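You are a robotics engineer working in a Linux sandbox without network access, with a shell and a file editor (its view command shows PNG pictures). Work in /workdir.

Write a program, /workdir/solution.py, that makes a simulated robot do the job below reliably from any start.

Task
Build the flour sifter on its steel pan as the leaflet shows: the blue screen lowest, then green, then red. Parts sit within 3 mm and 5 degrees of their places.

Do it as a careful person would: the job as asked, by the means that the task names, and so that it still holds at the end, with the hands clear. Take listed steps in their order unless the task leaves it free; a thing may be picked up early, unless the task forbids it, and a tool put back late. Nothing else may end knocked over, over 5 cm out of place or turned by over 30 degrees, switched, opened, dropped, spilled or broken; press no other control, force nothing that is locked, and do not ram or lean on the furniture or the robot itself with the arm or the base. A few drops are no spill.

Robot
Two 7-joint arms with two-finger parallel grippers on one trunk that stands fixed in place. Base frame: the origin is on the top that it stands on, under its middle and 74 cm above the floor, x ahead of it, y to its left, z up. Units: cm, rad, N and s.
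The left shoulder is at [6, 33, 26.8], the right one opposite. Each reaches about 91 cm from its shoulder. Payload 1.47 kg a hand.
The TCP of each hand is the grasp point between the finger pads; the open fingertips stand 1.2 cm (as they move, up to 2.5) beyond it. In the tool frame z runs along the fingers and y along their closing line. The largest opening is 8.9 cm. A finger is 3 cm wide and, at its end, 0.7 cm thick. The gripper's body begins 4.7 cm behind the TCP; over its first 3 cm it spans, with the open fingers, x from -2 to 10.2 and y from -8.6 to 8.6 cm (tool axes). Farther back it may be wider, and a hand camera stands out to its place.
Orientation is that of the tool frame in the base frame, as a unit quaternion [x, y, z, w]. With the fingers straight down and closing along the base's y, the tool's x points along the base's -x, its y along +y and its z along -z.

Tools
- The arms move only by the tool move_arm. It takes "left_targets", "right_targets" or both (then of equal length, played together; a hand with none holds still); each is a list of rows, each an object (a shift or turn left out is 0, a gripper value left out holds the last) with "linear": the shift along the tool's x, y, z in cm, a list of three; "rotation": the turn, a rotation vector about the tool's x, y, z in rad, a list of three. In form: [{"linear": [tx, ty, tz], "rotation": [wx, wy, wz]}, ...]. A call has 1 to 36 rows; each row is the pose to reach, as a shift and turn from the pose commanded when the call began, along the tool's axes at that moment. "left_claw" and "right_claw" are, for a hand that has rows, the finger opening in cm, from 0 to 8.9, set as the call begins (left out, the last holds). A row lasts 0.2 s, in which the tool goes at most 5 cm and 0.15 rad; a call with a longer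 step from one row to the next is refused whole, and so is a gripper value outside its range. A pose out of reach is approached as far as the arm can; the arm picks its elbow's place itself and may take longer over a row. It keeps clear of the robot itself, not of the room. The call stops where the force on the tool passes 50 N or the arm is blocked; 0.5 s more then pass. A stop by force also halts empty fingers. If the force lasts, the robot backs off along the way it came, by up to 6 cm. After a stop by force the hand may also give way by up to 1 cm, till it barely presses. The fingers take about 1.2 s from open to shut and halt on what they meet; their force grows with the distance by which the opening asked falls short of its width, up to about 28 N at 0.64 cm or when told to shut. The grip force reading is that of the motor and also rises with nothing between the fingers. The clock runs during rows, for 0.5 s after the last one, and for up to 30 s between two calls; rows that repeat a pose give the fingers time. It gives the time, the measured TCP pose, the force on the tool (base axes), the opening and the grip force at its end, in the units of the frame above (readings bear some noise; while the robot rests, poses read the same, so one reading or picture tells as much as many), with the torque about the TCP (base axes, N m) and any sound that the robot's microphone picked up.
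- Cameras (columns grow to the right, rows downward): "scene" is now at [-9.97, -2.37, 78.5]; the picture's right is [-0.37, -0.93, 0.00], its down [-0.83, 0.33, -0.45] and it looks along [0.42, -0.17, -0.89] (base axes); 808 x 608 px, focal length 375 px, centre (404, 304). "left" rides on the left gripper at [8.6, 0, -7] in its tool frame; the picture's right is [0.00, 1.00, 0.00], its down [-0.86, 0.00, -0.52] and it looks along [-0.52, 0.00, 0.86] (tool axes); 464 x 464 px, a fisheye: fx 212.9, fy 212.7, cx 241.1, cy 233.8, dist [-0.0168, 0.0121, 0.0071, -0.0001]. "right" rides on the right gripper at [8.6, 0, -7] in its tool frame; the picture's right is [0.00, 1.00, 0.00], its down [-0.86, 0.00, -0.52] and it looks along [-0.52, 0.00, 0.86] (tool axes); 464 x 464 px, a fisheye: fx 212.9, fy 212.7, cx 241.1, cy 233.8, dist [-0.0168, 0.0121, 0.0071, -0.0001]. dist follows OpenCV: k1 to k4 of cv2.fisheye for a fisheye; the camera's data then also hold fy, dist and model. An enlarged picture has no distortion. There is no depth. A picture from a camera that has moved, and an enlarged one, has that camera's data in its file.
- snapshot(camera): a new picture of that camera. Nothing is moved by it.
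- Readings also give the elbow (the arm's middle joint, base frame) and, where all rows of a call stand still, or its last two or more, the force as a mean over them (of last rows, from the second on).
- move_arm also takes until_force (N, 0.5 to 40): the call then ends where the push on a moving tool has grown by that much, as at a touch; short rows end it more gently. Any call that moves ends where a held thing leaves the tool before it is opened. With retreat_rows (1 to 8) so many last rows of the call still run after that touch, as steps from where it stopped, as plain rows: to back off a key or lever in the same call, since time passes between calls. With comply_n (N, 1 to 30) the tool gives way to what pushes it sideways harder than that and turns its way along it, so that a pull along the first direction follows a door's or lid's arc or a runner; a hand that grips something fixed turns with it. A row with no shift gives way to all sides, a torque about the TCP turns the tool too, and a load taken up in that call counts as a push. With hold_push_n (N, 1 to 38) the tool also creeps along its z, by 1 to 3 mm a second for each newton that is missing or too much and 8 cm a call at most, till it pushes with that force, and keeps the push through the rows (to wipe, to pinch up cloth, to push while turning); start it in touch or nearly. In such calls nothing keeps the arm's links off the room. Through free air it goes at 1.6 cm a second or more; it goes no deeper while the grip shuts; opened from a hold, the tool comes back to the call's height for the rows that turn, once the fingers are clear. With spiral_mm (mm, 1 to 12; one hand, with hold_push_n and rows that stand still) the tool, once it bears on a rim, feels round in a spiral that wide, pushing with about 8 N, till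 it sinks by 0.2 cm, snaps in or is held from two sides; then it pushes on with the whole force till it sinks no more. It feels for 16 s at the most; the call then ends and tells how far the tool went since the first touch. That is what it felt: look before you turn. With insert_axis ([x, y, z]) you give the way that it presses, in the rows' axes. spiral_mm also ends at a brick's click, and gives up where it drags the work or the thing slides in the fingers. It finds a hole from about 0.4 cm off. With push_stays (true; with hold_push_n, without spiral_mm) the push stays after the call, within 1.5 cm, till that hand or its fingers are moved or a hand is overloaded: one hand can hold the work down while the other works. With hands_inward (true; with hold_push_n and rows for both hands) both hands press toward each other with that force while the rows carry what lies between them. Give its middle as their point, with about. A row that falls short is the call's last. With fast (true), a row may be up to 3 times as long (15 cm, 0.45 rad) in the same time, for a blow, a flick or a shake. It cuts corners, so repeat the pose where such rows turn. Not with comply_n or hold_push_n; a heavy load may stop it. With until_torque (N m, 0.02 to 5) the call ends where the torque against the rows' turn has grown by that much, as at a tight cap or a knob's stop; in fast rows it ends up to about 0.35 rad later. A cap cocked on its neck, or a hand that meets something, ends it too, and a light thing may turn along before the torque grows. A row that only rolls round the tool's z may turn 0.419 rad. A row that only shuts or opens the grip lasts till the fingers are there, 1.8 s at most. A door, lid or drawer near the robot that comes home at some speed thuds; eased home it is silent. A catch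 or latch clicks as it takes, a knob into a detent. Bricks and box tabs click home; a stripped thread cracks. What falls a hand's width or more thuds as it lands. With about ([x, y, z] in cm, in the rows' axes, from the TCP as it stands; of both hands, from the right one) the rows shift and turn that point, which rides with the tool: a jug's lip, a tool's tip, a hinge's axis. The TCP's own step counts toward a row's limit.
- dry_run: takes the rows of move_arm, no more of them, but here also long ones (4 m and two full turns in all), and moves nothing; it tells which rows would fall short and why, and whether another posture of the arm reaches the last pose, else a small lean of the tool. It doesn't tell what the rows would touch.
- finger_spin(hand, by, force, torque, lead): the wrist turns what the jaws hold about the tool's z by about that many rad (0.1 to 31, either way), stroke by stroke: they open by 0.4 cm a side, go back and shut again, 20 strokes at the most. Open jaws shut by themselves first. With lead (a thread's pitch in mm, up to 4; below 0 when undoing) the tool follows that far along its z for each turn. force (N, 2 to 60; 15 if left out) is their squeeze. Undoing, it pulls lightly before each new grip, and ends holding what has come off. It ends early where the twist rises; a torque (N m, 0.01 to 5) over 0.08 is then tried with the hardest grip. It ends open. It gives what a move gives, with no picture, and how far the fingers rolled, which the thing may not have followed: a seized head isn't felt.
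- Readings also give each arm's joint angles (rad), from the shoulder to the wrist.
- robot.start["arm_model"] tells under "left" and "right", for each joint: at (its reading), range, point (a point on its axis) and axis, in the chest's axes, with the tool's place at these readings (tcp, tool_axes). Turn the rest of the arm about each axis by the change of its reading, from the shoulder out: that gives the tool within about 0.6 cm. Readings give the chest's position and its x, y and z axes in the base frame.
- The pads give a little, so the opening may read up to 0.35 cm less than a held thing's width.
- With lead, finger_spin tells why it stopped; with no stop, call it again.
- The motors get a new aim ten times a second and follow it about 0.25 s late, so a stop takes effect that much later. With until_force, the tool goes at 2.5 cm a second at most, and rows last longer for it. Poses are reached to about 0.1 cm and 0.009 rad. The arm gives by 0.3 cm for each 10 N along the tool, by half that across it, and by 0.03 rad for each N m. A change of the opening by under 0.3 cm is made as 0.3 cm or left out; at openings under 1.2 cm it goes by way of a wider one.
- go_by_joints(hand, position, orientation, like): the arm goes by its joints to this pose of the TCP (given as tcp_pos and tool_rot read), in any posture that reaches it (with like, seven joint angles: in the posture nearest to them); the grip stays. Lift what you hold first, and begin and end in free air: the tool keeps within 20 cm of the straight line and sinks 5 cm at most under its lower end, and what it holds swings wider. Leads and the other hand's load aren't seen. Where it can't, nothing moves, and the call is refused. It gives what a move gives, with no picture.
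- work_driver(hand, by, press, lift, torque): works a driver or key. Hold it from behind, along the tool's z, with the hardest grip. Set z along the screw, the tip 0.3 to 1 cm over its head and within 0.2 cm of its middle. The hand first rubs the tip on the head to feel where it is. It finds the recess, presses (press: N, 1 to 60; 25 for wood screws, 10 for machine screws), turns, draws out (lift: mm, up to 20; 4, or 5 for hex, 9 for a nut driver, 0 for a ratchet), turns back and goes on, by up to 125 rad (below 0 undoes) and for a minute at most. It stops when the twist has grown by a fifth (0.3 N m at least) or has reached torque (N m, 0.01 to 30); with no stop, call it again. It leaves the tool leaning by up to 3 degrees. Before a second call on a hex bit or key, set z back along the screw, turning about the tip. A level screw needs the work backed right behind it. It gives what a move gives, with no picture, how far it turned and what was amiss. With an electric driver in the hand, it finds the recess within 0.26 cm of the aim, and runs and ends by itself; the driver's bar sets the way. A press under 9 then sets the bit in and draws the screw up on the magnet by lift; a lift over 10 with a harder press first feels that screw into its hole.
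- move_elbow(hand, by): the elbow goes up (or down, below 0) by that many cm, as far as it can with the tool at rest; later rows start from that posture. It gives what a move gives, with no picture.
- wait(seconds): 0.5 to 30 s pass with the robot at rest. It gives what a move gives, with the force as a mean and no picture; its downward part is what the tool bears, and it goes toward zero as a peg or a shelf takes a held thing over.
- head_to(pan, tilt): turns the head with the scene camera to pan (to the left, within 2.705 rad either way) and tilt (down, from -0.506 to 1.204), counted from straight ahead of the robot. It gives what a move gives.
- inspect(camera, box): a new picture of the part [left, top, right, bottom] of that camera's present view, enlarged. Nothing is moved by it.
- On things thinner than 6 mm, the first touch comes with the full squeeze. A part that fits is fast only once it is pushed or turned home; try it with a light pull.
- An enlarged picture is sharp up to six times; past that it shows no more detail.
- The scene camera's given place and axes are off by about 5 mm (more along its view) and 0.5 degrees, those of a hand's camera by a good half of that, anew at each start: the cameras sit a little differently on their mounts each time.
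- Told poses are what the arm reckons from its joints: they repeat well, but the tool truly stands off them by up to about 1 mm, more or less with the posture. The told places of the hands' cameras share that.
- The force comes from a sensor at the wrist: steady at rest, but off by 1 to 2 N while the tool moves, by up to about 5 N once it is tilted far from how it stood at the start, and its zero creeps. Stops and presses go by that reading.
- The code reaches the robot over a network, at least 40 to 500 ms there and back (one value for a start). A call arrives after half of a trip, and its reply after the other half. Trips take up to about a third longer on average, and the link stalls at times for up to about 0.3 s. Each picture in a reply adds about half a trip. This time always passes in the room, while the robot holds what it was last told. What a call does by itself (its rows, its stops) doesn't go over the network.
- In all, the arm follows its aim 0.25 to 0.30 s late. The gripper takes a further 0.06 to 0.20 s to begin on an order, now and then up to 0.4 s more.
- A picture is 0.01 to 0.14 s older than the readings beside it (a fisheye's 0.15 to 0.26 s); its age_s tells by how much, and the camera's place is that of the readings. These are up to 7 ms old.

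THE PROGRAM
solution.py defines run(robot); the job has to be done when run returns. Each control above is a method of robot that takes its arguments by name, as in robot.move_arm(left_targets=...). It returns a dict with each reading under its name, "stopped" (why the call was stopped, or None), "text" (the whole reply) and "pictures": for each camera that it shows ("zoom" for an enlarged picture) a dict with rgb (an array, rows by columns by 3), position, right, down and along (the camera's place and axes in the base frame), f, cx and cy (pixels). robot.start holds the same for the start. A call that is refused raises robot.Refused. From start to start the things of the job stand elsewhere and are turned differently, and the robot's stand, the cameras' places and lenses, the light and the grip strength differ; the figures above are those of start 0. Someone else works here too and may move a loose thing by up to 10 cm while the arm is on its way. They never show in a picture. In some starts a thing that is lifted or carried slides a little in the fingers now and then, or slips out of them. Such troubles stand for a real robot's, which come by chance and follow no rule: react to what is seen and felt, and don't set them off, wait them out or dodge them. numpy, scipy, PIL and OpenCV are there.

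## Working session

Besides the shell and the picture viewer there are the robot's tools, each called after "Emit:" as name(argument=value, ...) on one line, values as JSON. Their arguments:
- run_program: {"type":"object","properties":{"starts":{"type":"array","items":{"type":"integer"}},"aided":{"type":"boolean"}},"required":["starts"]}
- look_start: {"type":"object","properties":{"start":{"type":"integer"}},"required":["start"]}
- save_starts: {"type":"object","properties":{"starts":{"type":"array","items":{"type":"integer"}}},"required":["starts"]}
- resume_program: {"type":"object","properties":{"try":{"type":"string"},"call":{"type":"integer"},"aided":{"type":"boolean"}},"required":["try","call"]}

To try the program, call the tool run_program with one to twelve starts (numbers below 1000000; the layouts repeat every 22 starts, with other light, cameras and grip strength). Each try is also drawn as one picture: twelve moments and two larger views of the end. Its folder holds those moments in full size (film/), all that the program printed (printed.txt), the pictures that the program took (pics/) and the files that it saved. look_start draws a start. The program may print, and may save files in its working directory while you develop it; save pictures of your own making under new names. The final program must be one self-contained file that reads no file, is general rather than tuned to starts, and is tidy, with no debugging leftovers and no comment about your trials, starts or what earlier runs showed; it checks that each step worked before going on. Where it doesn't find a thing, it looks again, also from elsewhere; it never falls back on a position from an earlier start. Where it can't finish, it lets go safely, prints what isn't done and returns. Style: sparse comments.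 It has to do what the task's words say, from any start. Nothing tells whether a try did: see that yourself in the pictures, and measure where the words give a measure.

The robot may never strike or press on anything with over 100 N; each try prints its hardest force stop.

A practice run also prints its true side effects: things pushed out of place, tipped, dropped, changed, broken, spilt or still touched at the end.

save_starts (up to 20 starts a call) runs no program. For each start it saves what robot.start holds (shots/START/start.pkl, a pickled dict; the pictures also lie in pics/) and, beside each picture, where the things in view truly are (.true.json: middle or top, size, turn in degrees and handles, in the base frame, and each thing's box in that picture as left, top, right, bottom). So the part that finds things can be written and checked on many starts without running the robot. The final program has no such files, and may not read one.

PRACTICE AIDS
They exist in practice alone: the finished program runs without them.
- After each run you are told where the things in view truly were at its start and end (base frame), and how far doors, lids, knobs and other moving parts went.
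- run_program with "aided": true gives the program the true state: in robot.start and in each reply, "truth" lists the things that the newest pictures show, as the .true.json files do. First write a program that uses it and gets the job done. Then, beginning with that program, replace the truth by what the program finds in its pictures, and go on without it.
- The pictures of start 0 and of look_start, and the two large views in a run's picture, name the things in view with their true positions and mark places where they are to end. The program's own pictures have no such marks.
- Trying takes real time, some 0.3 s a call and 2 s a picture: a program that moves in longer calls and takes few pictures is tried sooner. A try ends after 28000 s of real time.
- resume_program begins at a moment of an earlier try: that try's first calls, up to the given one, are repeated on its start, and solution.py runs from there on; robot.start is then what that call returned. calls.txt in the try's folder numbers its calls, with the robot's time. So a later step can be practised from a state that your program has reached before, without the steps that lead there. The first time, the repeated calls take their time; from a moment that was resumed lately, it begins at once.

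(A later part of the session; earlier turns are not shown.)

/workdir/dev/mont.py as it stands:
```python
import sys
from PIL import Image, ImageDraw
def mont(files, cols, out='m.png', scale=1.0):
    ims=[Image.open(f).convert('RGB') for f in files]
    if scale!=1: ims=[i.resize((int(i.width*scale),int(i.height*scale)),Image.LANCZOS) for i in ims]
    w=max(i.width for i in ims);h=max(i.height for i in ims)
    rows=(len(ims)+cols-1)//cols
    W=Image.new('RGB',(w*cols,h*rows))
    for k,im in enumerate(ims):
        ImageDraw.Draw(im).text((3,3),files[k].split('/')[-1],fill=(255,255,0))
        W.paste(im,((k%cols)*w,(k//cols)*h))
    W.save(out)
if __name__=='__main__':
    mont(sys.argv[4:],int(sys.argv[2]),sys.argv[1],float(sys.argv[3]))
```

View /workdir/m.png

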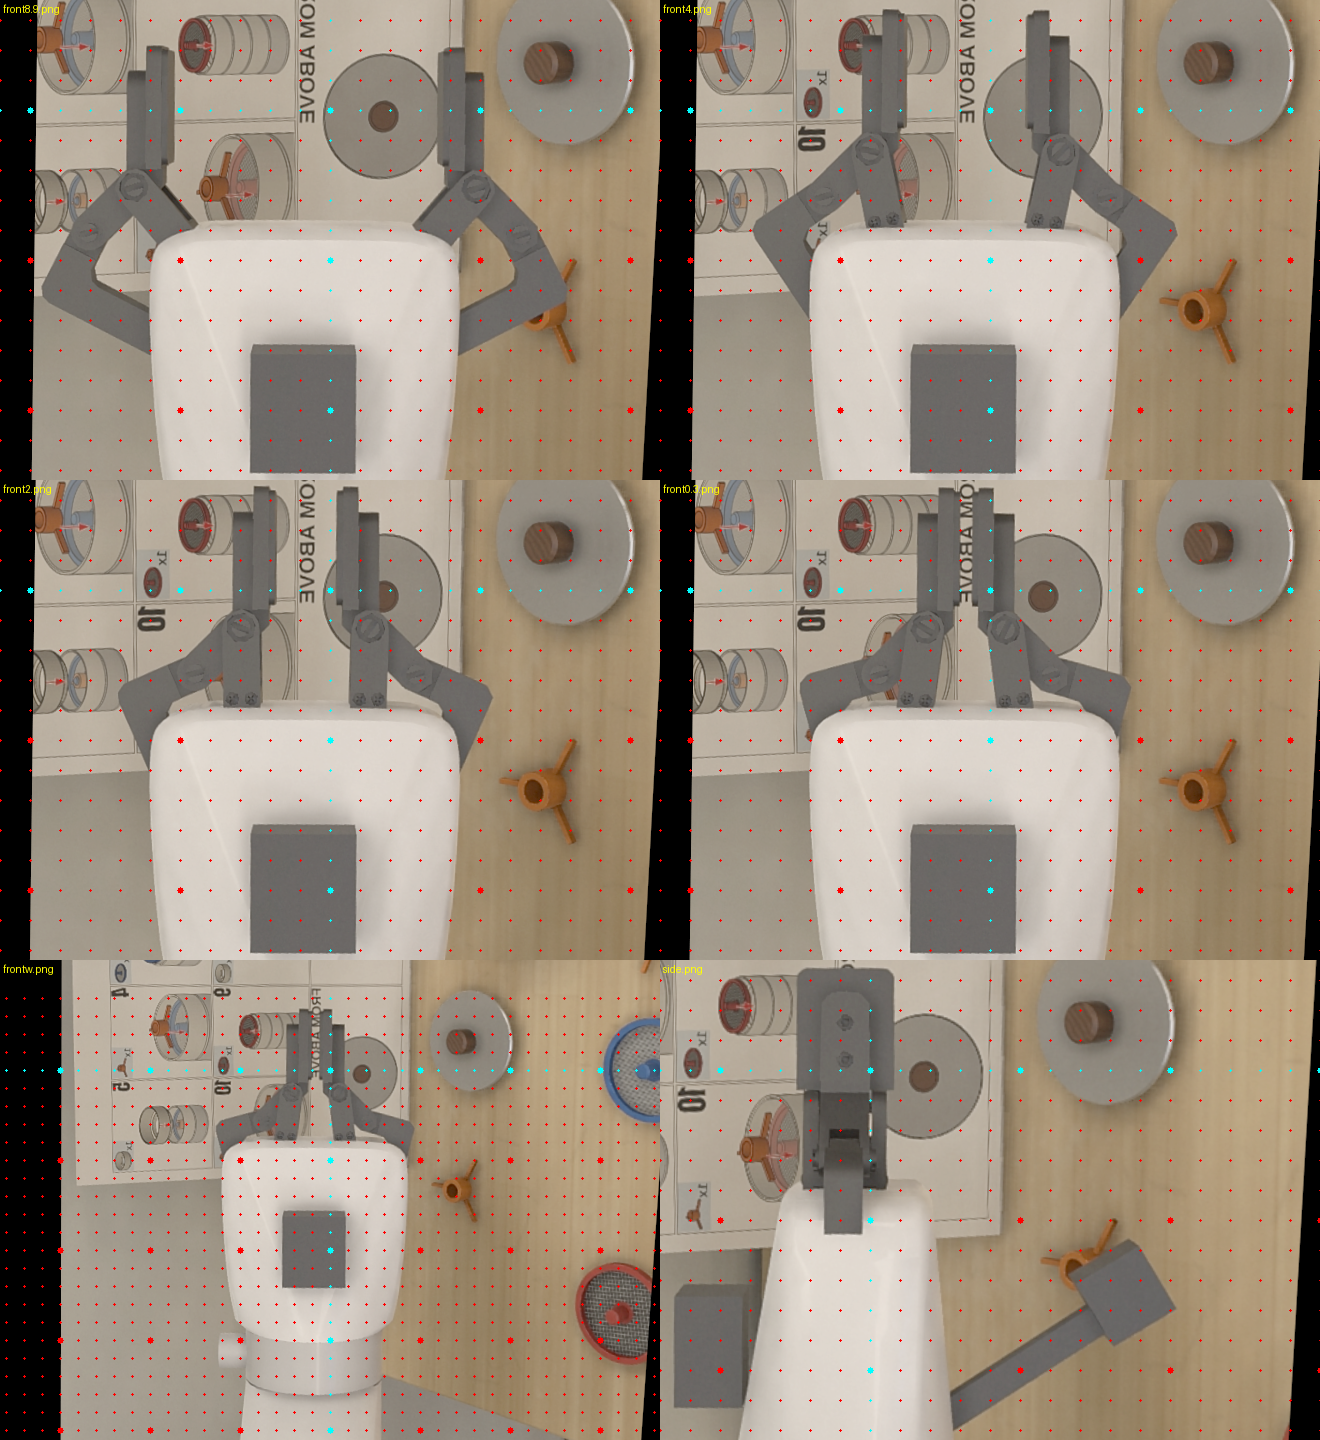

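```bash
cd /workdir; cat > dev/lib1.py <<'E'
import numpy as np, cv2, pickle
from scipy.spatial.transform import Rotation as Rot
np.set_printoptions(precision=3,suppress=True,linewidth=200)
def down(a=0.0):
    "camera toward direction a"
    return Rot.from_euler('z', a + np.pi) * Rot.from_quat([0, 1, 0, 0])

class Arm:
    def __init__(s, robot, side):
        s.r, s.side = robot, side
        s.sync(robot.start)
    def sync(s, o):
        s.last = o
        s.p = np.array(o[s.side + '_tcp_pos'], float)
        s.R = Rot.from_quat(o[s.side + '_tool_rot'])
        s.o = o[s.side + '_opening']; s.F = np.array(o[s.side + '_wrist_force']); s.g = o[s.side + '_grip_force']
        return o
    def go(s, p=None, R=None, step=4.0, claw=None, hold=0, **kw):
        keep = p is None
        p = s.p if p is None else np.array(p, float); R = s.R if R is None else R
        for _ in range(4):
            d = s.R.inv().apply(p - s.p); w = (s.R.inv() * R).as_rotvec()
            n = max(1, int(np.ceil(max(np.linalg.norm(d) / step, np.linalg.norm(w) / 0.14))))
            m = min(n, 36 - hold)
            rows = [dict(linear=list(d * (i + 1) / n), rotation=list(w * (i + 1) / n)) for i in range(m)]
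            rows += [rows[-1]] * hold
            a = {s.side + '_targets': rows}
            if claw is not None: a[s.side + '_claw'] = claw
            o = s.sync(s.r.move_arm(**a, **kw))
            if o['stopped']:
                print('STOP', o['stopped']); return o
            if m == n: return o
    def say(s, tag):
        print(tag, 't', s.last['time_s'], s.p, 'tilt', s.R.apply([0,0,1])[:2], 'o', s.o, 'g', s.g, 'F', s.F, [l for l in s.last['text'].split('\n') if not l.startswith(('left','right','chest','head','time'))])

def project(pic, P):
    d = np.asarray(P, float) - pic['position']
    x, y, z = d @ pic['right'], d @ pic['down'], d @ pic['along']
    if pic.get('model') == 'fisheye':
        r = np.hypot(x, y); t = np.arctan2(r, z); k = pic['dist']
        td = t * (1 + k[0] * t**2 + k[1] * t**4 + k[2] * t**6 + k[3] * t**8)
        s = td / np.maximum(r, 1e-9)
        return np.stack([pic['cx'] + pic['f'] * x * s, pic['cy'] + pic['fy'] * y * s], -1)
    return np.stack([pic['cx'] + pic['f'] * x / z, pic['cy'] + pic.get('fy', pic['f']) * y / z], -1)
def save(name, pic):
    pickle.dump(pic, open(name + '.pkl', 'wb'))
E
cat dev/lib1.py dev/kin.py > solution.py; cat >> solution.py <<'E'

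def run(robot):
    L, R = Arm(robot, 'left'), Arm(robot, 'right')
    L.go([30, 50, 35])
    o = robot.go_by_joints(hand='right', position=[40,-33,25], orientation=list(down(0).as_quat()), like=[0,-.46,0,2.4,0,1.2,0]); R.sync(o)
    cam = robot.start['pictures']['scene']
    def zoom(name, P, rad):
        pic = dict(robot.start['pictures']['right'])
        pic.update(position=R.p + R.R.apply([8.6,0,-7]), right=R.R.apply([0,1,0]), down=R.R.apply([-.856,0,-.517]), along=R.R.apply([-.517,0,.856]))
        u, v = project(pic, P); w = 213 * rad / np.linalg.norm(np.array(P) - pic['position'])
        pic = robot.inspect(camera='right', box=[int(max(0,u - w)), int(max(0,v - w)), int(min(464,u + w)), int(min(464,v + w))])['pictures']['zoom']
        pic.update(tcp=R.p, quat=R.R.as_quat(), opening=R.o, P=P); save(name, pic)
    def side(name, off, rad=5.5):
        P = np.array([22,-12,52.]); ray = P - cam['position']; ray /= np.linalg.norm(ray)
        z = np.array([0,1.,0]); z -= ray * (z @ ray); z /= np.linalg.norm(z)
        p0, R0 = R.p.copy(), R.R
        R.go([35,-15,30], down(0))
        R.go(P, Rot.from_matrix(np.c_[ray, np.cross(z, ray), z]), hold=2); R.say('side')
        for k in range(2):
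            c = R.p + R.R.apply(off)
            u, v = project(cam, c); w = rad * 375 / np.linalg.norm(c - cam['position'])
            pic = robot.inspect(camera='scene', box=[int(u-w*1.33), int(v-w), int(u+w*1.33), int(v+w)])['pictures']['zoom']
            pic.update(tcp=R.p, quat=R.R.as_quat(), opening=R.o); save(name + str(k), pic)
            if k == 0: R.go(P, R.R * Rot.from_rotvec([0,-0.7,0]), hold=2)
        R.go([35,-15,30], down(0)); R.go([p0[0], p0[1], 14], R0); R.go(p0)
    for name, c, top, rad, off, tip, op in (('frame', [24.6,12.0], 4.0, 5.5, 4.25, 2.3, 3.0), ('screen', [29.6,-8.1], 2.2, 4.8, 0, 0.8, 4.0), ('sweeper', [28.8,2.4], 1.6, 3.6, 0, 0.8, 4.0), ('lid', [46.6,-6.7], 3.0, 5.2, 0, 1.5, 4.0)):
        Rg = down(np.radians(90)); c = np.array(c + [0.])
        g = c - Rg.apply([0, off, 0])
        R.go([*(c - Rg.apply([8,0,0]))[:2], 10], Rg, claw=8.9, hold=4); zoom(name + '_top', c + [0,0,top/2], rad)
        R.go([*c[:2], top + 2.5], hold=1); zoom(name + '_obl', c + [0,0,top/2], rad)
        if name != 'frame': zoom(name + '_obl2', c + [0,0,top/2], 1.8)
        R.go([*g[:2], top + 4.5], claw=op, hold=4); R.say('above')
        R.go([*g[:2], tip + 2.5], step=0.5, until_force=4); R.say('down')
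        R.go(claw=0); R.say('shut')
        R.go(R.p + [0,0,1.5]); R.say('lift')
        p0 = R.p.copy(); R.go(R.p + [0,0,8])
        zoom(name + '_held', R.p + R.R.apply([0, off, 2.5 + tip - top/2]), rad)
        side(name + '_side', [0, off, 2.5 + tip - top/2], max(rad, 3.5))
        R.go(p0)
        if name == 'frame':
            for d in ([.03,0,0],[.03,0,0],[.03,0,0],[-.05,0,0],[0,.05,0],[0,.1,0],[0,-.15,0],[0,0,0]):
                q = R.p + d; R.go(q, Rg); print('small', d, R.p - q, (R.R * Rg.inv()).as_rotvec())
        R.go(R.p - [0,0,2], step=0.2, until_force=3); R.say('touch')
        R.go(hold=2); R.say('rest')
        R.go(claw=op); R.say('open')
        R.go(R.p + [0,0,9])
E
```

```text
(no output)
```

Emit:
run_program(starts=[1])

```text
start 1: the program ran to its end; ended at 167 s after 105 calls; force stops 0; side effects: none; picture: runs/005_start1/film.png
truly, at the start (base frame, cm): sifter pan middle [41.8, 5.8, 1.8], turned -1.0 degrees; sieve frame middle [24.6, 12.0, 2.0], turned 87.0 degrees; fine screen middle [29.6, -8.1, 1.1], turned 80.0 degrees; sweeper middle [44.7, 16.9, 0.8], turned 58.0 degrees; sieve frame middle [13.5, -13.4, 2.0], turned 167.0 degrees; medium screen middle [23.1, 26.8, 1.1], turned 49.0 degrees; sweeper middle [47.4, -19.4, 0.8], turned 119.0 degrees; sieve frame middle [42.0, 30.9, 2.0], turned -154.0 degrees; coarse screen middle [31.5, -27.7, 1.1], turned -99.0 degrees; sweeper middle [28.8, 2.4, 0.8], turned 172.0 degrees; sifter lid middle [46.6, -6.7, 1.5], turned -84.0 degrees; flour sifter leaflet middle [63.4, 2.0, 13.3], turned -90.0 degrees; spindle middle [41.5, 42.8, 8.1], turned -90.0 degrees; light switch rocker middle [73.4, -50.0, 45.3], turned to 7.0 degrees (shut -7.0, open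 7.0); spindle holder middle [41.5, 42.8, 1.5], turned -90.0 degrees
truly, at the end (base frame, cm): sifter pan middle [41.8, 5.8, 1.8], turned -1.0 degrees; sieve frame middle [24.5, 11.8, 2.0], turned 85.0 degrees; fine screen middle [29.6, -8.1, 1.1], turned 79.0 degrees; sweeper middle [44.7, 16.9, 0.8], turned 58.0 degrees; sieve frame middle [13.5, -13.4, 2.0], turned 167.0 degrees; medium screen middle [23.1, 26.8, 1.1], turned 49.0 degrees; sweeper middle [47.4, -19.4, 0.8], turned 119.0 degrees; sieve frame middle [42.0, 30.9, 2.0], turned -154.0 degrees; coarse screen middle [31.5, -27.7, 1.1], turned -99.0 degrees; sweeper middle [28.0, 2.5, 0.8], turned 170.0 degrees; sifter lid middle [46.5, -6.8, 1.5], turned -84.0 degrees; flour sifter leaflet middle [63.4, 2.0, 13.3], turned -90.0 degrees; spindle middle [41.5, 42.8, 8.1], turned -90.0 degrees; ring burr middle [31.8, 49.0, 1.2], turned -90.0 degrees; bush middle [25.5, 46.5, 0.9], turned -90.0 degrees; cone burr middle [30.8, 57.5, 1.3], turned -90.0 degrees
truly, parts that move: light switch rocker turns from -7 (shut) to 7 (open) degrees: 7 at the start, 7 to 7 on the way, 7 at the end
7  3.27] tilt [-0.006  0.003] o 1.16 g 28.2 F [-0.2 -0.2 -0.1] ["stopped in row 11 (right hand): the force on the tool changed by as much as was asked; the commanded pose now lies on the row's line, as far along as the tool got"]
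rest t 89.7 [29.74 -8.07  3.27] tilt [-0.006  0.003] o 1.16 g 27.5 F [ 0.1 -0.2 -0.3] []
open t 91.2 [29.71 -8.1   3.27] tilt [-0.006  0.003] o 3.96 g 0.1 F [-0.1 -0.3 -0.1] []
above t 98.2 [28.79  2.38  6.14] tilt [-0.003 -0.   ] o 4.0 g 0.1 F [ 0.  -0.2 -0.3] []
down t 100.1 [28.79  2.39  3.28] tilt [-0.004 -0.001] o 4.0 g 0.2 F [ 0.2 -0.2 -0.2] []
shut t 101.5 [28.78  2.39  3.29] tilt [-0.004 -0.001] o 2.08 g 27.7 F [ 0.2 -0.2  0.1] []
lift t 102.4 [28.75  2.41  4.83] tilt [-0.003 -0.   ] o 2.08 g 28.3 F [ 0.1  0.3 -0.1] []
side t 110.5 [ 22.06 -12.    52.05] tilt [0.213 0.959] o 2.08 g 28.0 F [0.5 0.2 0.2] []
STOP stopped in row 10 (right hand): the force on the tool changed by as much as was asked; the commanded pose now lies on the row's line, as far along as the tool got
touch t 124.6 [28.74  2.35  3.28] tilt [-0.007  0.004] o 2.04 g 28.2 F [ 0.  -0.4  0.2] ["stopped in row 10 (right hand): the force on the tool changed by as much as was asked; the commanded pose now lies on the row's line, as far along as the tool got"]
rest t 125.9 [28.75  2.37  3.28] tilt [-0.007  0.004] o 2.04 g 27.6 F [ 0.1 -0.3 -0.1] []
open t 127.4 [28.75  2.37  3.28] tilt [-0.007  0.004] o 3.96 g 0.2 F [ 0.1 -0.2 -0.1] []
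above t 135.6 [46.55 -6.72  7.5 ] tilt [ 0.001 -0.001] o 3.96 g 0.0 F [ 0.  -0.1 -0.3] []
down t 137.9 [46.66 -6.67  3.96] tilt [ 0.001 -0.001] o 3.96 g 0.0 F [ 0.  -0.1 -0.1] []
shut t 139.4 [46.67 -6.65  3.97] tilt [ 0.001 -0.001] o 2.2 g 27.5 F [ 0.  -0.1 -0.1] []
lift t 140.4 [46.54 -6.7   5.43] tilt [ 0.001 -0.001] o 2.2 g 28.3 F [ 0.2  0.1 -1. ] []
side t 148.7 [ 22.01 -12.03  51.93] tilt [0.213 0.96 ] o 2.2 g 27.7 F [ 0.3  0.1 -0.5] []
STOP stopped in row 10 (right hand): the force on the tool changed by as much as was asked; the commanded pose now lies on the row's line, as far along as the tool got
touch t 162.9 [46.63 -6.75  3.96] tilt [ 0.003 -0.   ] o 2.2 g 27.7 F [ 0.2  0.2 -0.2] ["stopped in row 10 (right hand): the force on the tool changed by as much as was asked; the commanded pose now lies on the row's line, as far along as the tool got"]
rest t 164.2 [46.62 -6.76  3.96] tilt [ 0.003 -0.   ] o 2.2 g 27.6 F [-0.1  0.  -0.1] []
open t 165.5 [46.54 -6.76  3.95] tilt [ 0.003 -0.   ] o 3.96 g 0.1 F [ 0.  -0.1 -0.2] []
```

```bash
cd /workdir; grep -v STOP runs/005_start1/printed.txt | cut -c1-130 | head -22; cat dev/lib1.py > dev/t.py; cat >> dev/t.py <<'E'
import glob,sys
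from PIL import Image
sys.path.insert(0,'dev')
from mont import mont
fs=[]
for n in ['frame','screen','sweeper','lid']:
  for k in ['side0','side1']:
    pic=pickle.load(open(glob.glob(f'runs/005_start1/**/{n}_{k}.pkl',recursive=True)[0],'rb'))
    Image.fromarray((255*(pic['rgb']/255.)**.8).astype(np.uint8)).save(f'/tmp/{n}{k}.png'); fs.append(f'/tmp/{n}{k}.png')
mont(fs,2,'m.png',.8)
fs=[]
for n in ['frame','screen','sweeper','lid']:
  for k in ['top','obl','held']:
    pic=pickle.load(open(glob.glob(f'runs/005_start1/**/{n}_{k}.pkl',recursive=True)[0],'rb'))
    Image.fromarray(pic['rgb']).save(f'/tmp/{n}{k}.png'); fs.append(f'/tmp/{n}{k}.png')
mont(fs,3,'m2.png')
E
python3 dev/t.py
```

```text
above t 15.7 [20.26 11.95  8.43] tilt [-0.004  0.004] o 3.0 g 0.1 F [ 0.1 -0.1  0. ] []
down t 18.0 [20.38 11.99  4.83] tilt [-0.004  0.004] o 3.0 g 0.1 F [0. 0. 0.] []
shut t 19.5 [20.38 11.98  4.84] tilt [-0.004  0.004] o 0.56 g 26.5 F [ 0.  -0.2  0.2] []
lift t 20.6 [20.38 11.94  6.34] tilt [-0.006  0.003] o 0.56 g 26.9 F [ 0.1 -0.1 -0.2] []
side t 28.5 [ 22.12 -11.88  51.96] tilt [0.212 0.959] o 0.56 g 27.3 F [ 0.5 -0.1  0. ] []
small [0.03, 0, 0] [-0.01 -0.03  0.03] [-0.004 -0.001 -0.003]
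small [0.03, 0, 0] [-0.02  0.01  0.01] [ 0.004 -0.001  0.006]
small [0.03, 0, 0] [0.05 0.   0.03] [-0.004 -0.001 -0.003]
small [-0.05, 0, 0] [-0.04 -0.01  0.01] [ 0.006 -0.    -0.003]
small [0, 0.05, 0] [-0.02 -0.05 -0.04] [-0.003  0.     0.006]
small [0, 0.1, 0] [ 0.01 -0.01 -0.04] [ 0.006 -0.    -0.003]
small [0, -0.15, 0] [0.02 0.08 0.  ] [-0.003  0.    -0.003]
small [0, 0, 0] [0.   0.01 0.08] [-0.004  0.001  0.006]
touch t 50.1 [20.4  12.    4.83] tilt [ 0.    -0.003] o 0.56 g 26.6 F [0.1 0.1 0.5] ["stopped in row 10 (right hand): the force on
rest t 51.5 [20.39 11.9   4.84] tilt [ 0.    -0.003] o 0.56 g 26.8 F [-0.4 -0.1  0.3] []
open t 53.0 [20.39 11.9   4.83] tilt [ 0.    -0.003] o 3.0 g 0.0 F [-0.1 -0.1 -0.1] []
above t 61.4 [29.64 -8.13  6.79] tilt [0.001 0.004] o 3.96 g 0.1 F [ 0.  -0.2 -0.2] []
down t 63.5 [29.61 -8.09  3.28] tilt [0.001 0.004] o 3.96 g 0.1 F [0.  0.  0.1] []
shut t 65.2 [29.6  -8.09  3.26] tilt [0.001 0.004] o 1.16 g 28.0 F [0.  0.  0.1] []
lift t 66.2 [29.62 -8.09  4.79] tilt [0.001 0.004] o 1.16 g 27.6 F [-0.2 -0.3 -0.1] []
side t 74.2 [ 22.06 -11.93  52.01] tilt [0.22  0.957] o 1.16 g 28.0 F [ 0.5 -0.1 -0.1] []
touch t 88.4 [29.73 -8.07  3.27] tilt [-0.006  0.003] o 1.16 g 28.2 F [-0.2 -0.2 -0.1] ["stopped in row 11 (right hand): the force
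```

View /workdir/m.png

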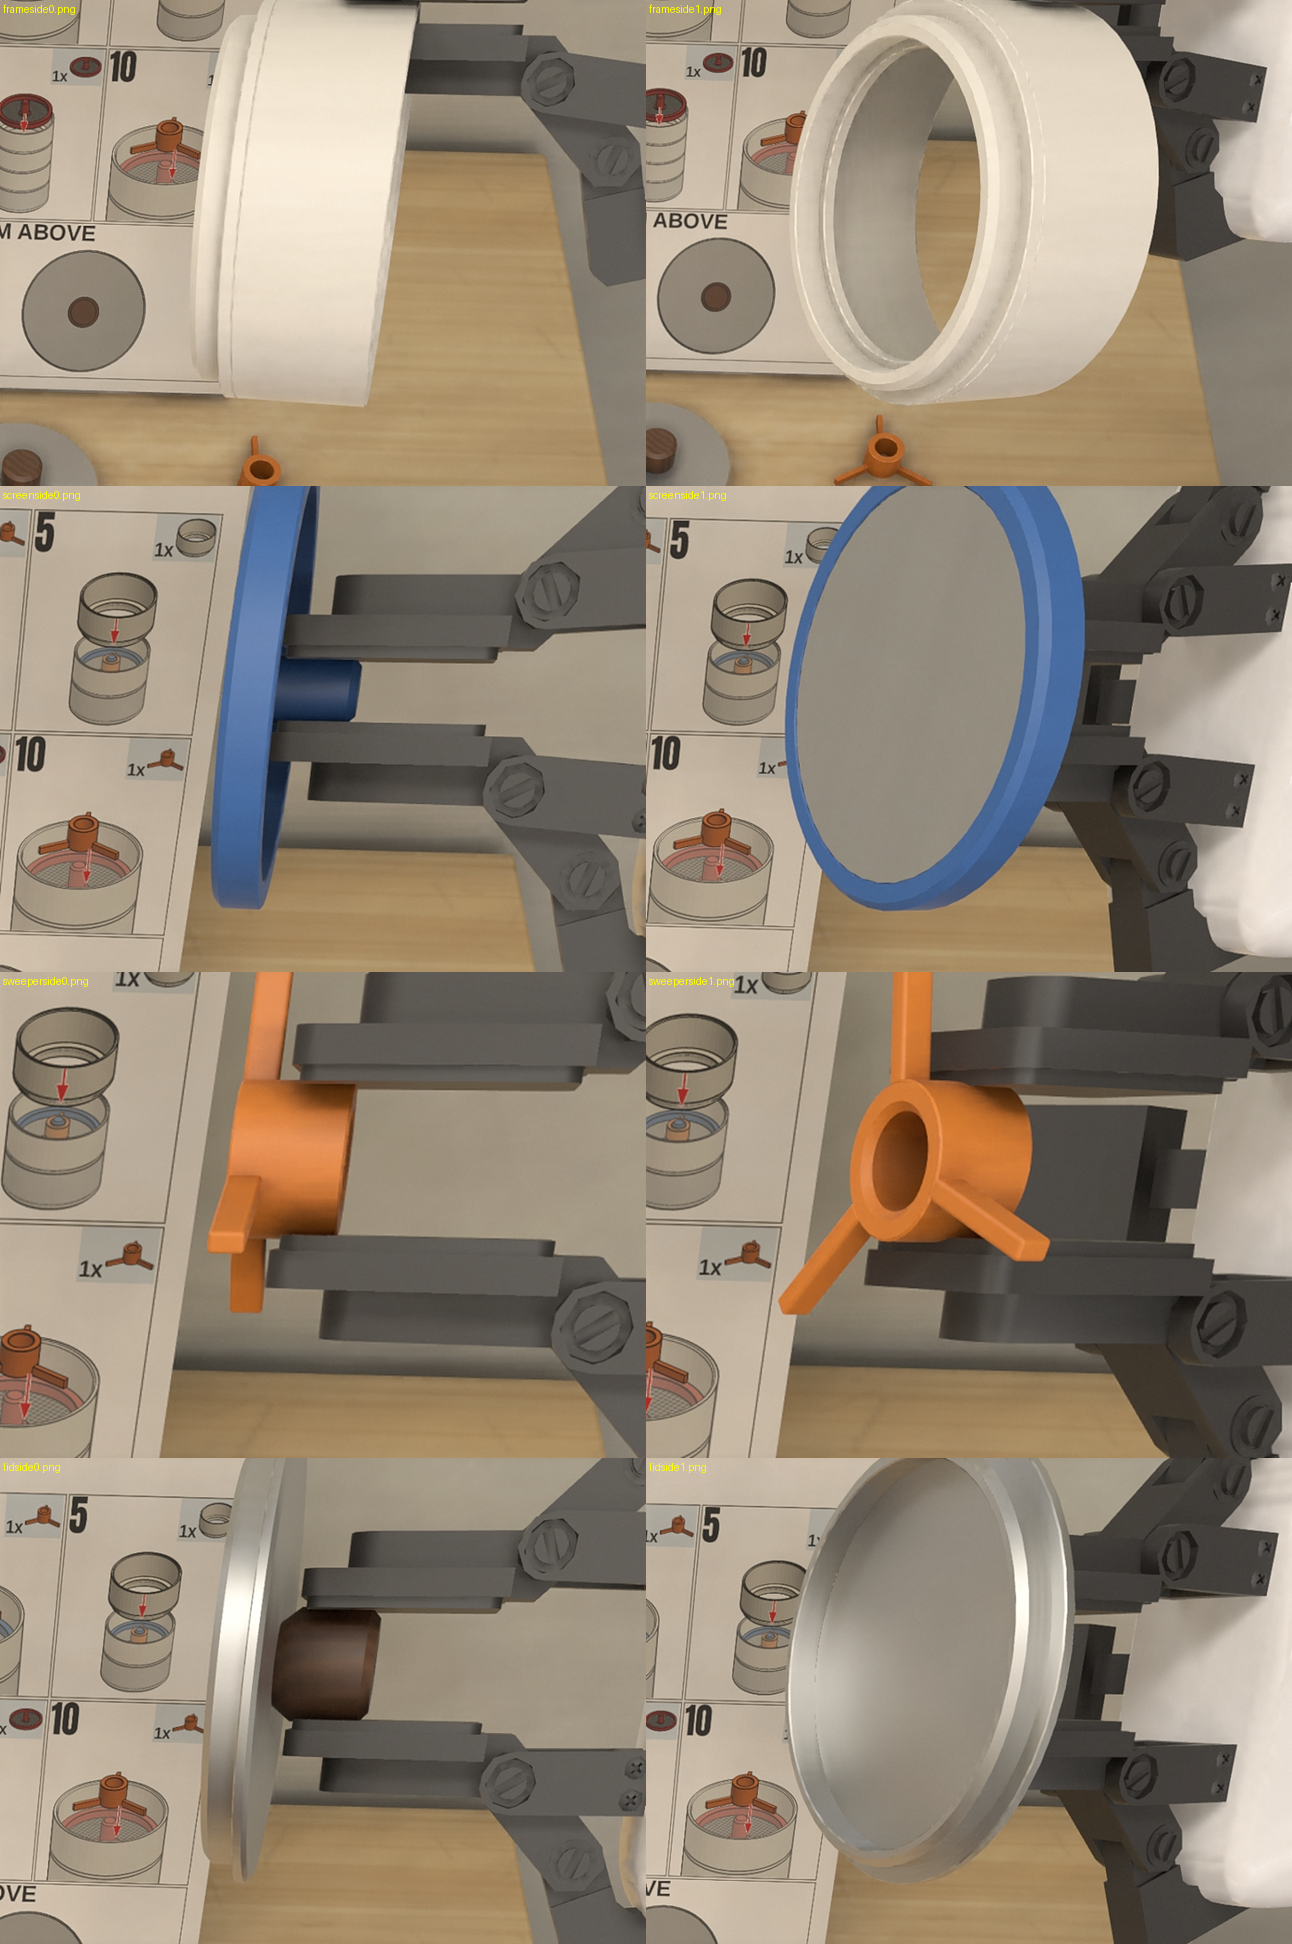

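View /workdir/m2.png

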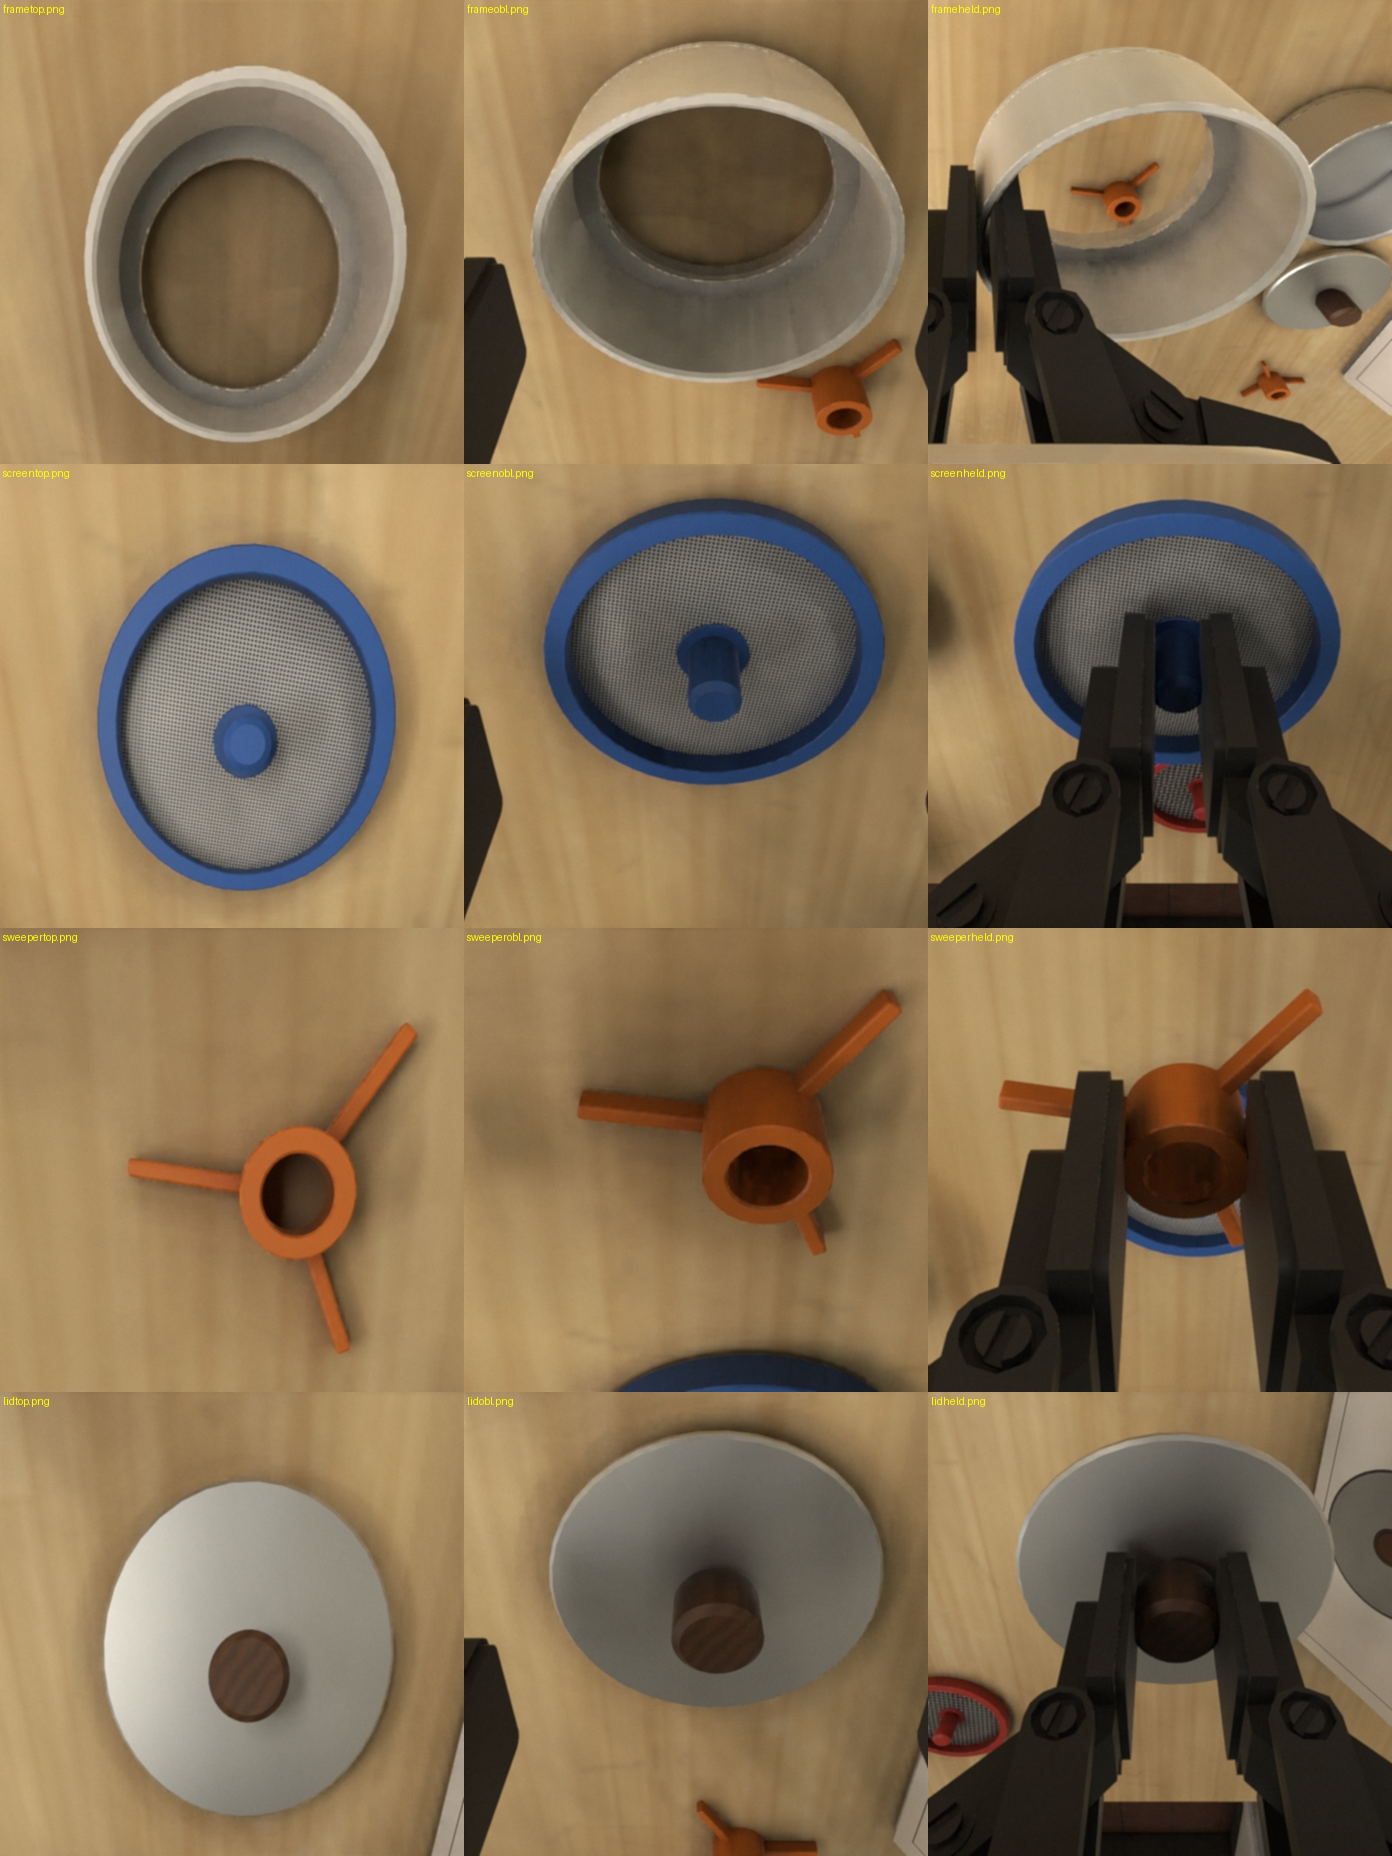

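```bash
cd /workdir; cat dev/lib1.py dev/kin.py > solution.py; cat >> solution.py <<'E'

def wrap(a): return (a + np.pi) % (2 * np.pi) - np.pi
def run(robot):
    A = {s: Arm(robot, s) for s in ('left', 'right')}
    sg = dict(left=1, right=-1)
    for s in A:
        A[s].go([36, sg[s] * 33, 32], claw=4)
        th = sg[s] * np.radians(70)
        p = [6 + 35 * np.cos(th), sg[s] * 33 + 35 * np.sin(th), 30]
        o = robot.go_by_joints(hand=s, position=p, orientation=list(down(th).as_quat()), like=[-np.radians(70),-.46,0,2.4,0,1.2,0]); A[s].sync(o)
        print(o[s + '_joint angles'])
    save('park', robot.snapshot(camera='scene')['pictures']['scene'])
    msgs = set()
    for s in A:
        a = A[s]; a.sync(o)
        a.go([41, sg[s] * 33, 28], down(0))
        a.go([38, sg[s] * 12, 22], down(-sg[s] * .6))
        for P in ((6,-21),(12,-21),(11,-18),(10,-17),(15,-25),(20,-27),(23,-36),(19,-48),(12,-6),(12,0),(10,10),(6,16),(20,26),(22,35),(59,28),(55,-34),(39,-56),(36,-22),(14,6)):
            th = np.arctan2(P[1] - sg[s] * 33, P[0] - 6); res = ''
            for phi in range(-150, 151, 30):
                yaw = th + np.radians(phi); y0 = -sg[s] * .6
                rows = []
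                for t in (.25, .5, .75, 1, 2):
                    p = a.p + (np.array([*P, 16]) - a.p) * t if t <= 1 else np.array([*P, 3.3])
                    rows.append(dict(linear=list(a.R.inv().apply(p - a.p)), rotation=[0, 0, -(yaw - y0) * min(t, 1)]))
                try: txt = robot.dry_run(**{s + '_targets': rows})['text']
                except robot.Refused as e: txt = 'REF ' + str(e)
                res += ' +' if txt.startswith('every') else ' .'
                if phi == 0 and not txt.startswith('every'): msgs.add(f'{s} {P} {txt}')
            print(s, P, 'r %.0f th %.0f' % (np.hypot(P[0] - 6, P[1] - sg[s] * 33), np.degrees(th)), res)
        th = sg[s] * np.radians(70)
        a.go([41, sg[s] * 33, 28], down(0))
        o = a.go([6 + 35 * np.cos(th), sg[s] * 33 + 35 * np.sin(th), 30], down(th))
    for m in sorted(msgs): print(m)
E
```

```text
(no output)
```

Emit:
run_program(starts=[2])

```text
start 2: the program ran to its end; ended at 139 s after 431 calls; force stops 0; side effects: none; picture: runs/006_start2/film.png
truly, at the start (base frame, cm): sifter pan middle [26.6, -2.1, 1.8], turned 50.0 degrees; sieve frame middle [15.4, 19.2, 2.0], turned -176.0 degrees; fine screen middle [37.2, -36.9, 1.1], turned 127.0 degrees; sweeper middle [12.7, 6.6, 0.8], turned -179.0 degrees; sieve frame middle [10.9, -8.8, 2.0], turned -5.0 degrees; medium screen middle [40.4, 2.1, 1.1], turned -137.0 degrees; sweeper middle [6.0, -20.7, 0.8], turned -167.0 degrees; sieve frame middle [34.1, 16.5, 2.0], turned -124.0 degrees; coarse screen middle [23.4, -35.5, 1.1], turned -49.0 degrees; sweeper middle [21.8, -20.8, 0.8], turned -15.0 degrees; sifter lid middle [35.7, -16.6, 1.5], turned -78.0 degrees; flour sifter leaflet middle [58.4, -8.0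, 13.3], turned -90.0 degrees
truly, at the end (base frame, cm): sifter pan middle [26.6, -2.1, 1.8], turned 50.0 degrees; sieve frame middle [15.4, 19.2, 2.0], turned -176.0 degrees; fine screen middle [37.2, -36.9, 1.1], turned 127.0 degrees; sweeper middle [12.7, 6.6, 0.8], turned -179.0 degrees; sieve frame middle [10.9, -8.8, 2.0], turned -5.0 degrees; medium screen middle [40.4, 2.1, 1.1], turned -137.0 degrees; sweeper middle [6.0, -20.7, 0.8], turned -167.0 degrees; sieve frame middle [34.1, 16.5, 2.0], turned -124.0 degrees; coarse screen middle [23.4, -35.5, 1.1], turned -49.0 degrees; sweeper middle [21.8, -20.8, 0.8], turned -15.0 degrees; sifter lid middle [35.7, -16.6, 1.5], turned -78.0 degrees; flour bin middle [22.6, 74.5, 2.3], turned -90.0 degrees; bush middle [19.5, 48.5, 0.9], turned -90.0 degrees; cone burr middle [25.8, 47.5, 1.3], turned -90.0 degrees; thumb nut middle [33.0, 48.0, 0.7], turned -90.0 degrees; spacer middle [19.5, 42.5, 0.5], turned -90.0 degrees
t by 10.5 cm and 0.209 rad; no clear posture reaches the last pose from here; it does with the tool turned by [-0.524, 0.0, 0.0] rad about the base axes)
left (6, 16) left hand would fall short: row 5 (row 5: joint 2, 4 at its end (1 is at the shoulder); short by 2.1 cm and 0.0 rad; another posture of the arm reaches the last pose)
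right (10, -17) right hand would fall short: row 5 (row 5: joint 2, 4 at its end (1 is at the shoulder); short by 2.6 cm and 0.0 rad; another posture of the arm reaches the last pose)
right (11, -18) right hand would fall short: row 5 (row 5: joint 2, 4 at its end (1 is at the shoulder); short by 3.9 cm and 0.0 rad; another posture of the arm reaches the last pose)
right (12, -21) right hand would fall short: row 5 (row 5: joint 2, 4 at its end (1 is at the shoulder); short by 7.4 cm and 0.0 rad; another posture of the arm reaches the last pose)
right (15, -25) right hand would fall short: row 4, 5 (row 4: the arm would meet the robot's body; short by 1.8 cm and 0.0 rad; no clear posture reaches the last pose from here; it does with the tool turned by [-0.175, 0.192, 0.0] rad about the base axes)
right (20, -27) right hand would fall short: row 5 (row 5: joint 2, 4 at its end (1 is at the shoulder); short by 5.0 cm and 0.0 rad; another posture of the arm reaches the last pose)
right (20, 26) right hand would fall short: row 4, 5 (row 4: the arm would meet the other arm; short by 4.7 cm and 0.087 rad; no clear posture reaches the last pose from here; it does with the tool turned by [0.052, 0.262, 0.0] rad about the base axes)
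right (22, 35) right hand would fall short: row 4, 5 (row 4: the arm would meet the other arm; short by 6.8 cm and 0.105 rad; no clear posture reaches the last pose from here; it does with the tool turned by [0.227, 0.14, 0.0] rad about the base axes)
right (59, 28) right hand would fall short: row 4, 5 (row 4: the arm is stretched; short by 10.5 cm and 0.052 rad; no clear posture reaches the last pose from here)
right (6, -21) right hand would fall short: row 4, 5 (row 4: the arm would meet the robot's body; short by 1.1 cm and 0.035 rad; no clear posture reaches the last pose from here; it does with the tool turned by [0.0, 0.262, 0.0] rad about the base axes)
right (6, 16) right hand would fall short: row 4, 5 (row 4: the arm would meet the other arm; short by 1.9 cm and 0.052 rad; no clear posture reaches the last pose from here; it does with the tool turned by [0.0, 0.262, 0.0] rad about the base axes)
```

```bash
cd /workdir; cut -c1-260 runs/006_start2/printed.txt | head -50; python3 -c "
import pickle,glob
from PIL import Image
Image.fromarray(pickle.load(open(glob.glob('runs/006_start2/**/park.pkl',recursive=True)[0],'rb'))['rgb']).save('m.png')"
```

```text
[-1.175, -0.436, -0.042, 2.255, -0.014, 1.326, 0.012]
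[-1.173, -0.435, -0.04, 2.253, -0.017, 1.328, 0.019]
left (6, -21) r 54 th -90  . . . . . . . . . . .
left (12, -21) r 54 th -84  . . . . . . . . . . .
left (11, -18) r 51 th -84  . . . . . . . . . . .
left (10, -17) r 50 th -85  . . . . . . . . . . .
left (15, -25) r 59 th -81  . . . . . . . . . . .
left (20, -27) r 62 th -77  . . . . . . . . . . .
left (23, -36) r 71 th -76  . . . . . . . . . . .
left (19, -48) r 82 th -81  . . . . . . . . . . .
left (12, -6) r 39 th -81  + + + + + + + + + + +
left (12, 0) r 34 th -80  + + . + + + + + + + +
left (10, 10) r 23 th -80  + + + + + + + + + + +
left (6, 16) r 17 th -90  . . . . . . . . . . .
left (20, 26) r 16 th -27  . . . . . . . . . . .
left (22, 35) r 16 th 7  . . . . . . . . . . .
left (59, 28) r 53 th -5  + + + + + + + + + + +
left (55, -34) r 83 th -54  . . . . . . . . . . .
left (39, -56) r 95 th -70  . . . . . . . . . . .
left (36, -22) r 63 th -61  + + + + + + + + + + +
left (14, 6) r 28 th -73  + + + + + + + + + + +
right (6, -21) r 12 th 90  . . . . . . . . . . .
right (12, -21) r 13 th 63  . . . . . . . . . . .
right (11, -18) r 16 th 72  . . . . . . . . . . .
right (10, -17) r 16 th 76  . . . . . . . . . . .
right (15, -25) r 12 th 42  . . . . . . . . . . .
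right (20, -27) r 15 th 23  . . . . . . . . . . .
right (23, -36) r 17 th -10  . + + + + + + + + + +
right (19, -48) r 20 th -49  + + + + + + + + + + +
right (12, -6) r 28 th 77  + + + + + + + + + + +
right (12, 0) r 34 th 80  + + + + + + + + . + +
right (10, 10) r 43 th 85  + + + + + + + + + + +
right (6, 16) r 49 th 90  + . . + . . + + + + +
right (20, 26) r 61 th 77  . . . . . . . . . . .
right (22, 35) r 70 th 77  . . . . . . . . . . .
right (59, 28) r 81 th 49  . . . . . . . . . . .
right (55, -34) r 49 th -1  + + + + + + + + + + +
right (39, -56) r 40 th -35  + + + + + + + + + + +
right (36, -22) r 32 th 20  + + + + + + + + + + +
right (14, 6) r 40 th 78  + + + + + + + + + + +
left (10, -17) left hand would fall short: row 4, 5 (row 4: the arm would meet the other arm; short by 4.5 cm and 0.087 rad; no clear posture reaches the last pose from here; it does with the tool turned by [-0.175, -0.192, 0.0] rad about the base axes)
left (11, -18) left hand would fall short: row 4, 5 (row 4: the arm would meet the other arm; short by 5.5 cm and 0.122 rad; no clear posture reaches the last pose from here; it does with the tool turned by [-0.175, -0.209, 0.0] rad about the base axes)
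left (12, -21) left hand would fall short: row 4, 5 (row 4: the arm would meet the other arm; short by 7.2 cm and 0.14 rad; no clear posture reaches the last pose from here; it does with the tool turned by [-0.209, 0.157, 0.0] rad about the base axes)
left (15, -25) left hand would fall short: row 4, 5 (row 4: the arm would meet the other arm; short by 7.3 cm and 0.14 rad; no clear posture reaches the last pose from here; it does with the tool turned by [-0.262, -0.035, 0.0] rad about the base axes)
left (19, -48) left hand would fall short: row 4, 5 (row 4: the arm is stretched; short by 12.9 cm and 0.175 rad; no clear posture reaches the last pose from here)
left (20, -27) left hand would fall short: row 4, 5 (row 4: the arm would meet the other arm; short by 5.6 cm and 0.105 rad; no clear posture reaches the last pose from here; it does with the tool turned by [-0.262, -0.052, 0.0] rad about the base axes)
left (20, 26) left hand would fall short: row 5 (row 5: joint 2, 4 at its end (1 is at the shoulder); short by 4.3 cm and 0.0 rad; another posture of the arm reaches the last pose)
left (22, 35) left hand would fall short: row 5 (row 5: joint 2, 4 at its end (1 is at the shoulder); short by 3.2 cm and 0.0 rad; another posture of the arm reaches the last pose)
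left (23, -36) left hand would fall short: row 5 (row 5: the arm would meet the other arm; short by 11.6 cm and 0.0 rad; no clear posture reaches the last pose from here; it does with the tool turned by [-0.227, 0.14, 0.0] rad about the base axes)
left (39, -56) left hand would fall short: row 3, 4, 5 (row 3: the arm is stretched; short by 9.5 cm and 0.07 rad; no clear posture reaches the last pose from here)
```

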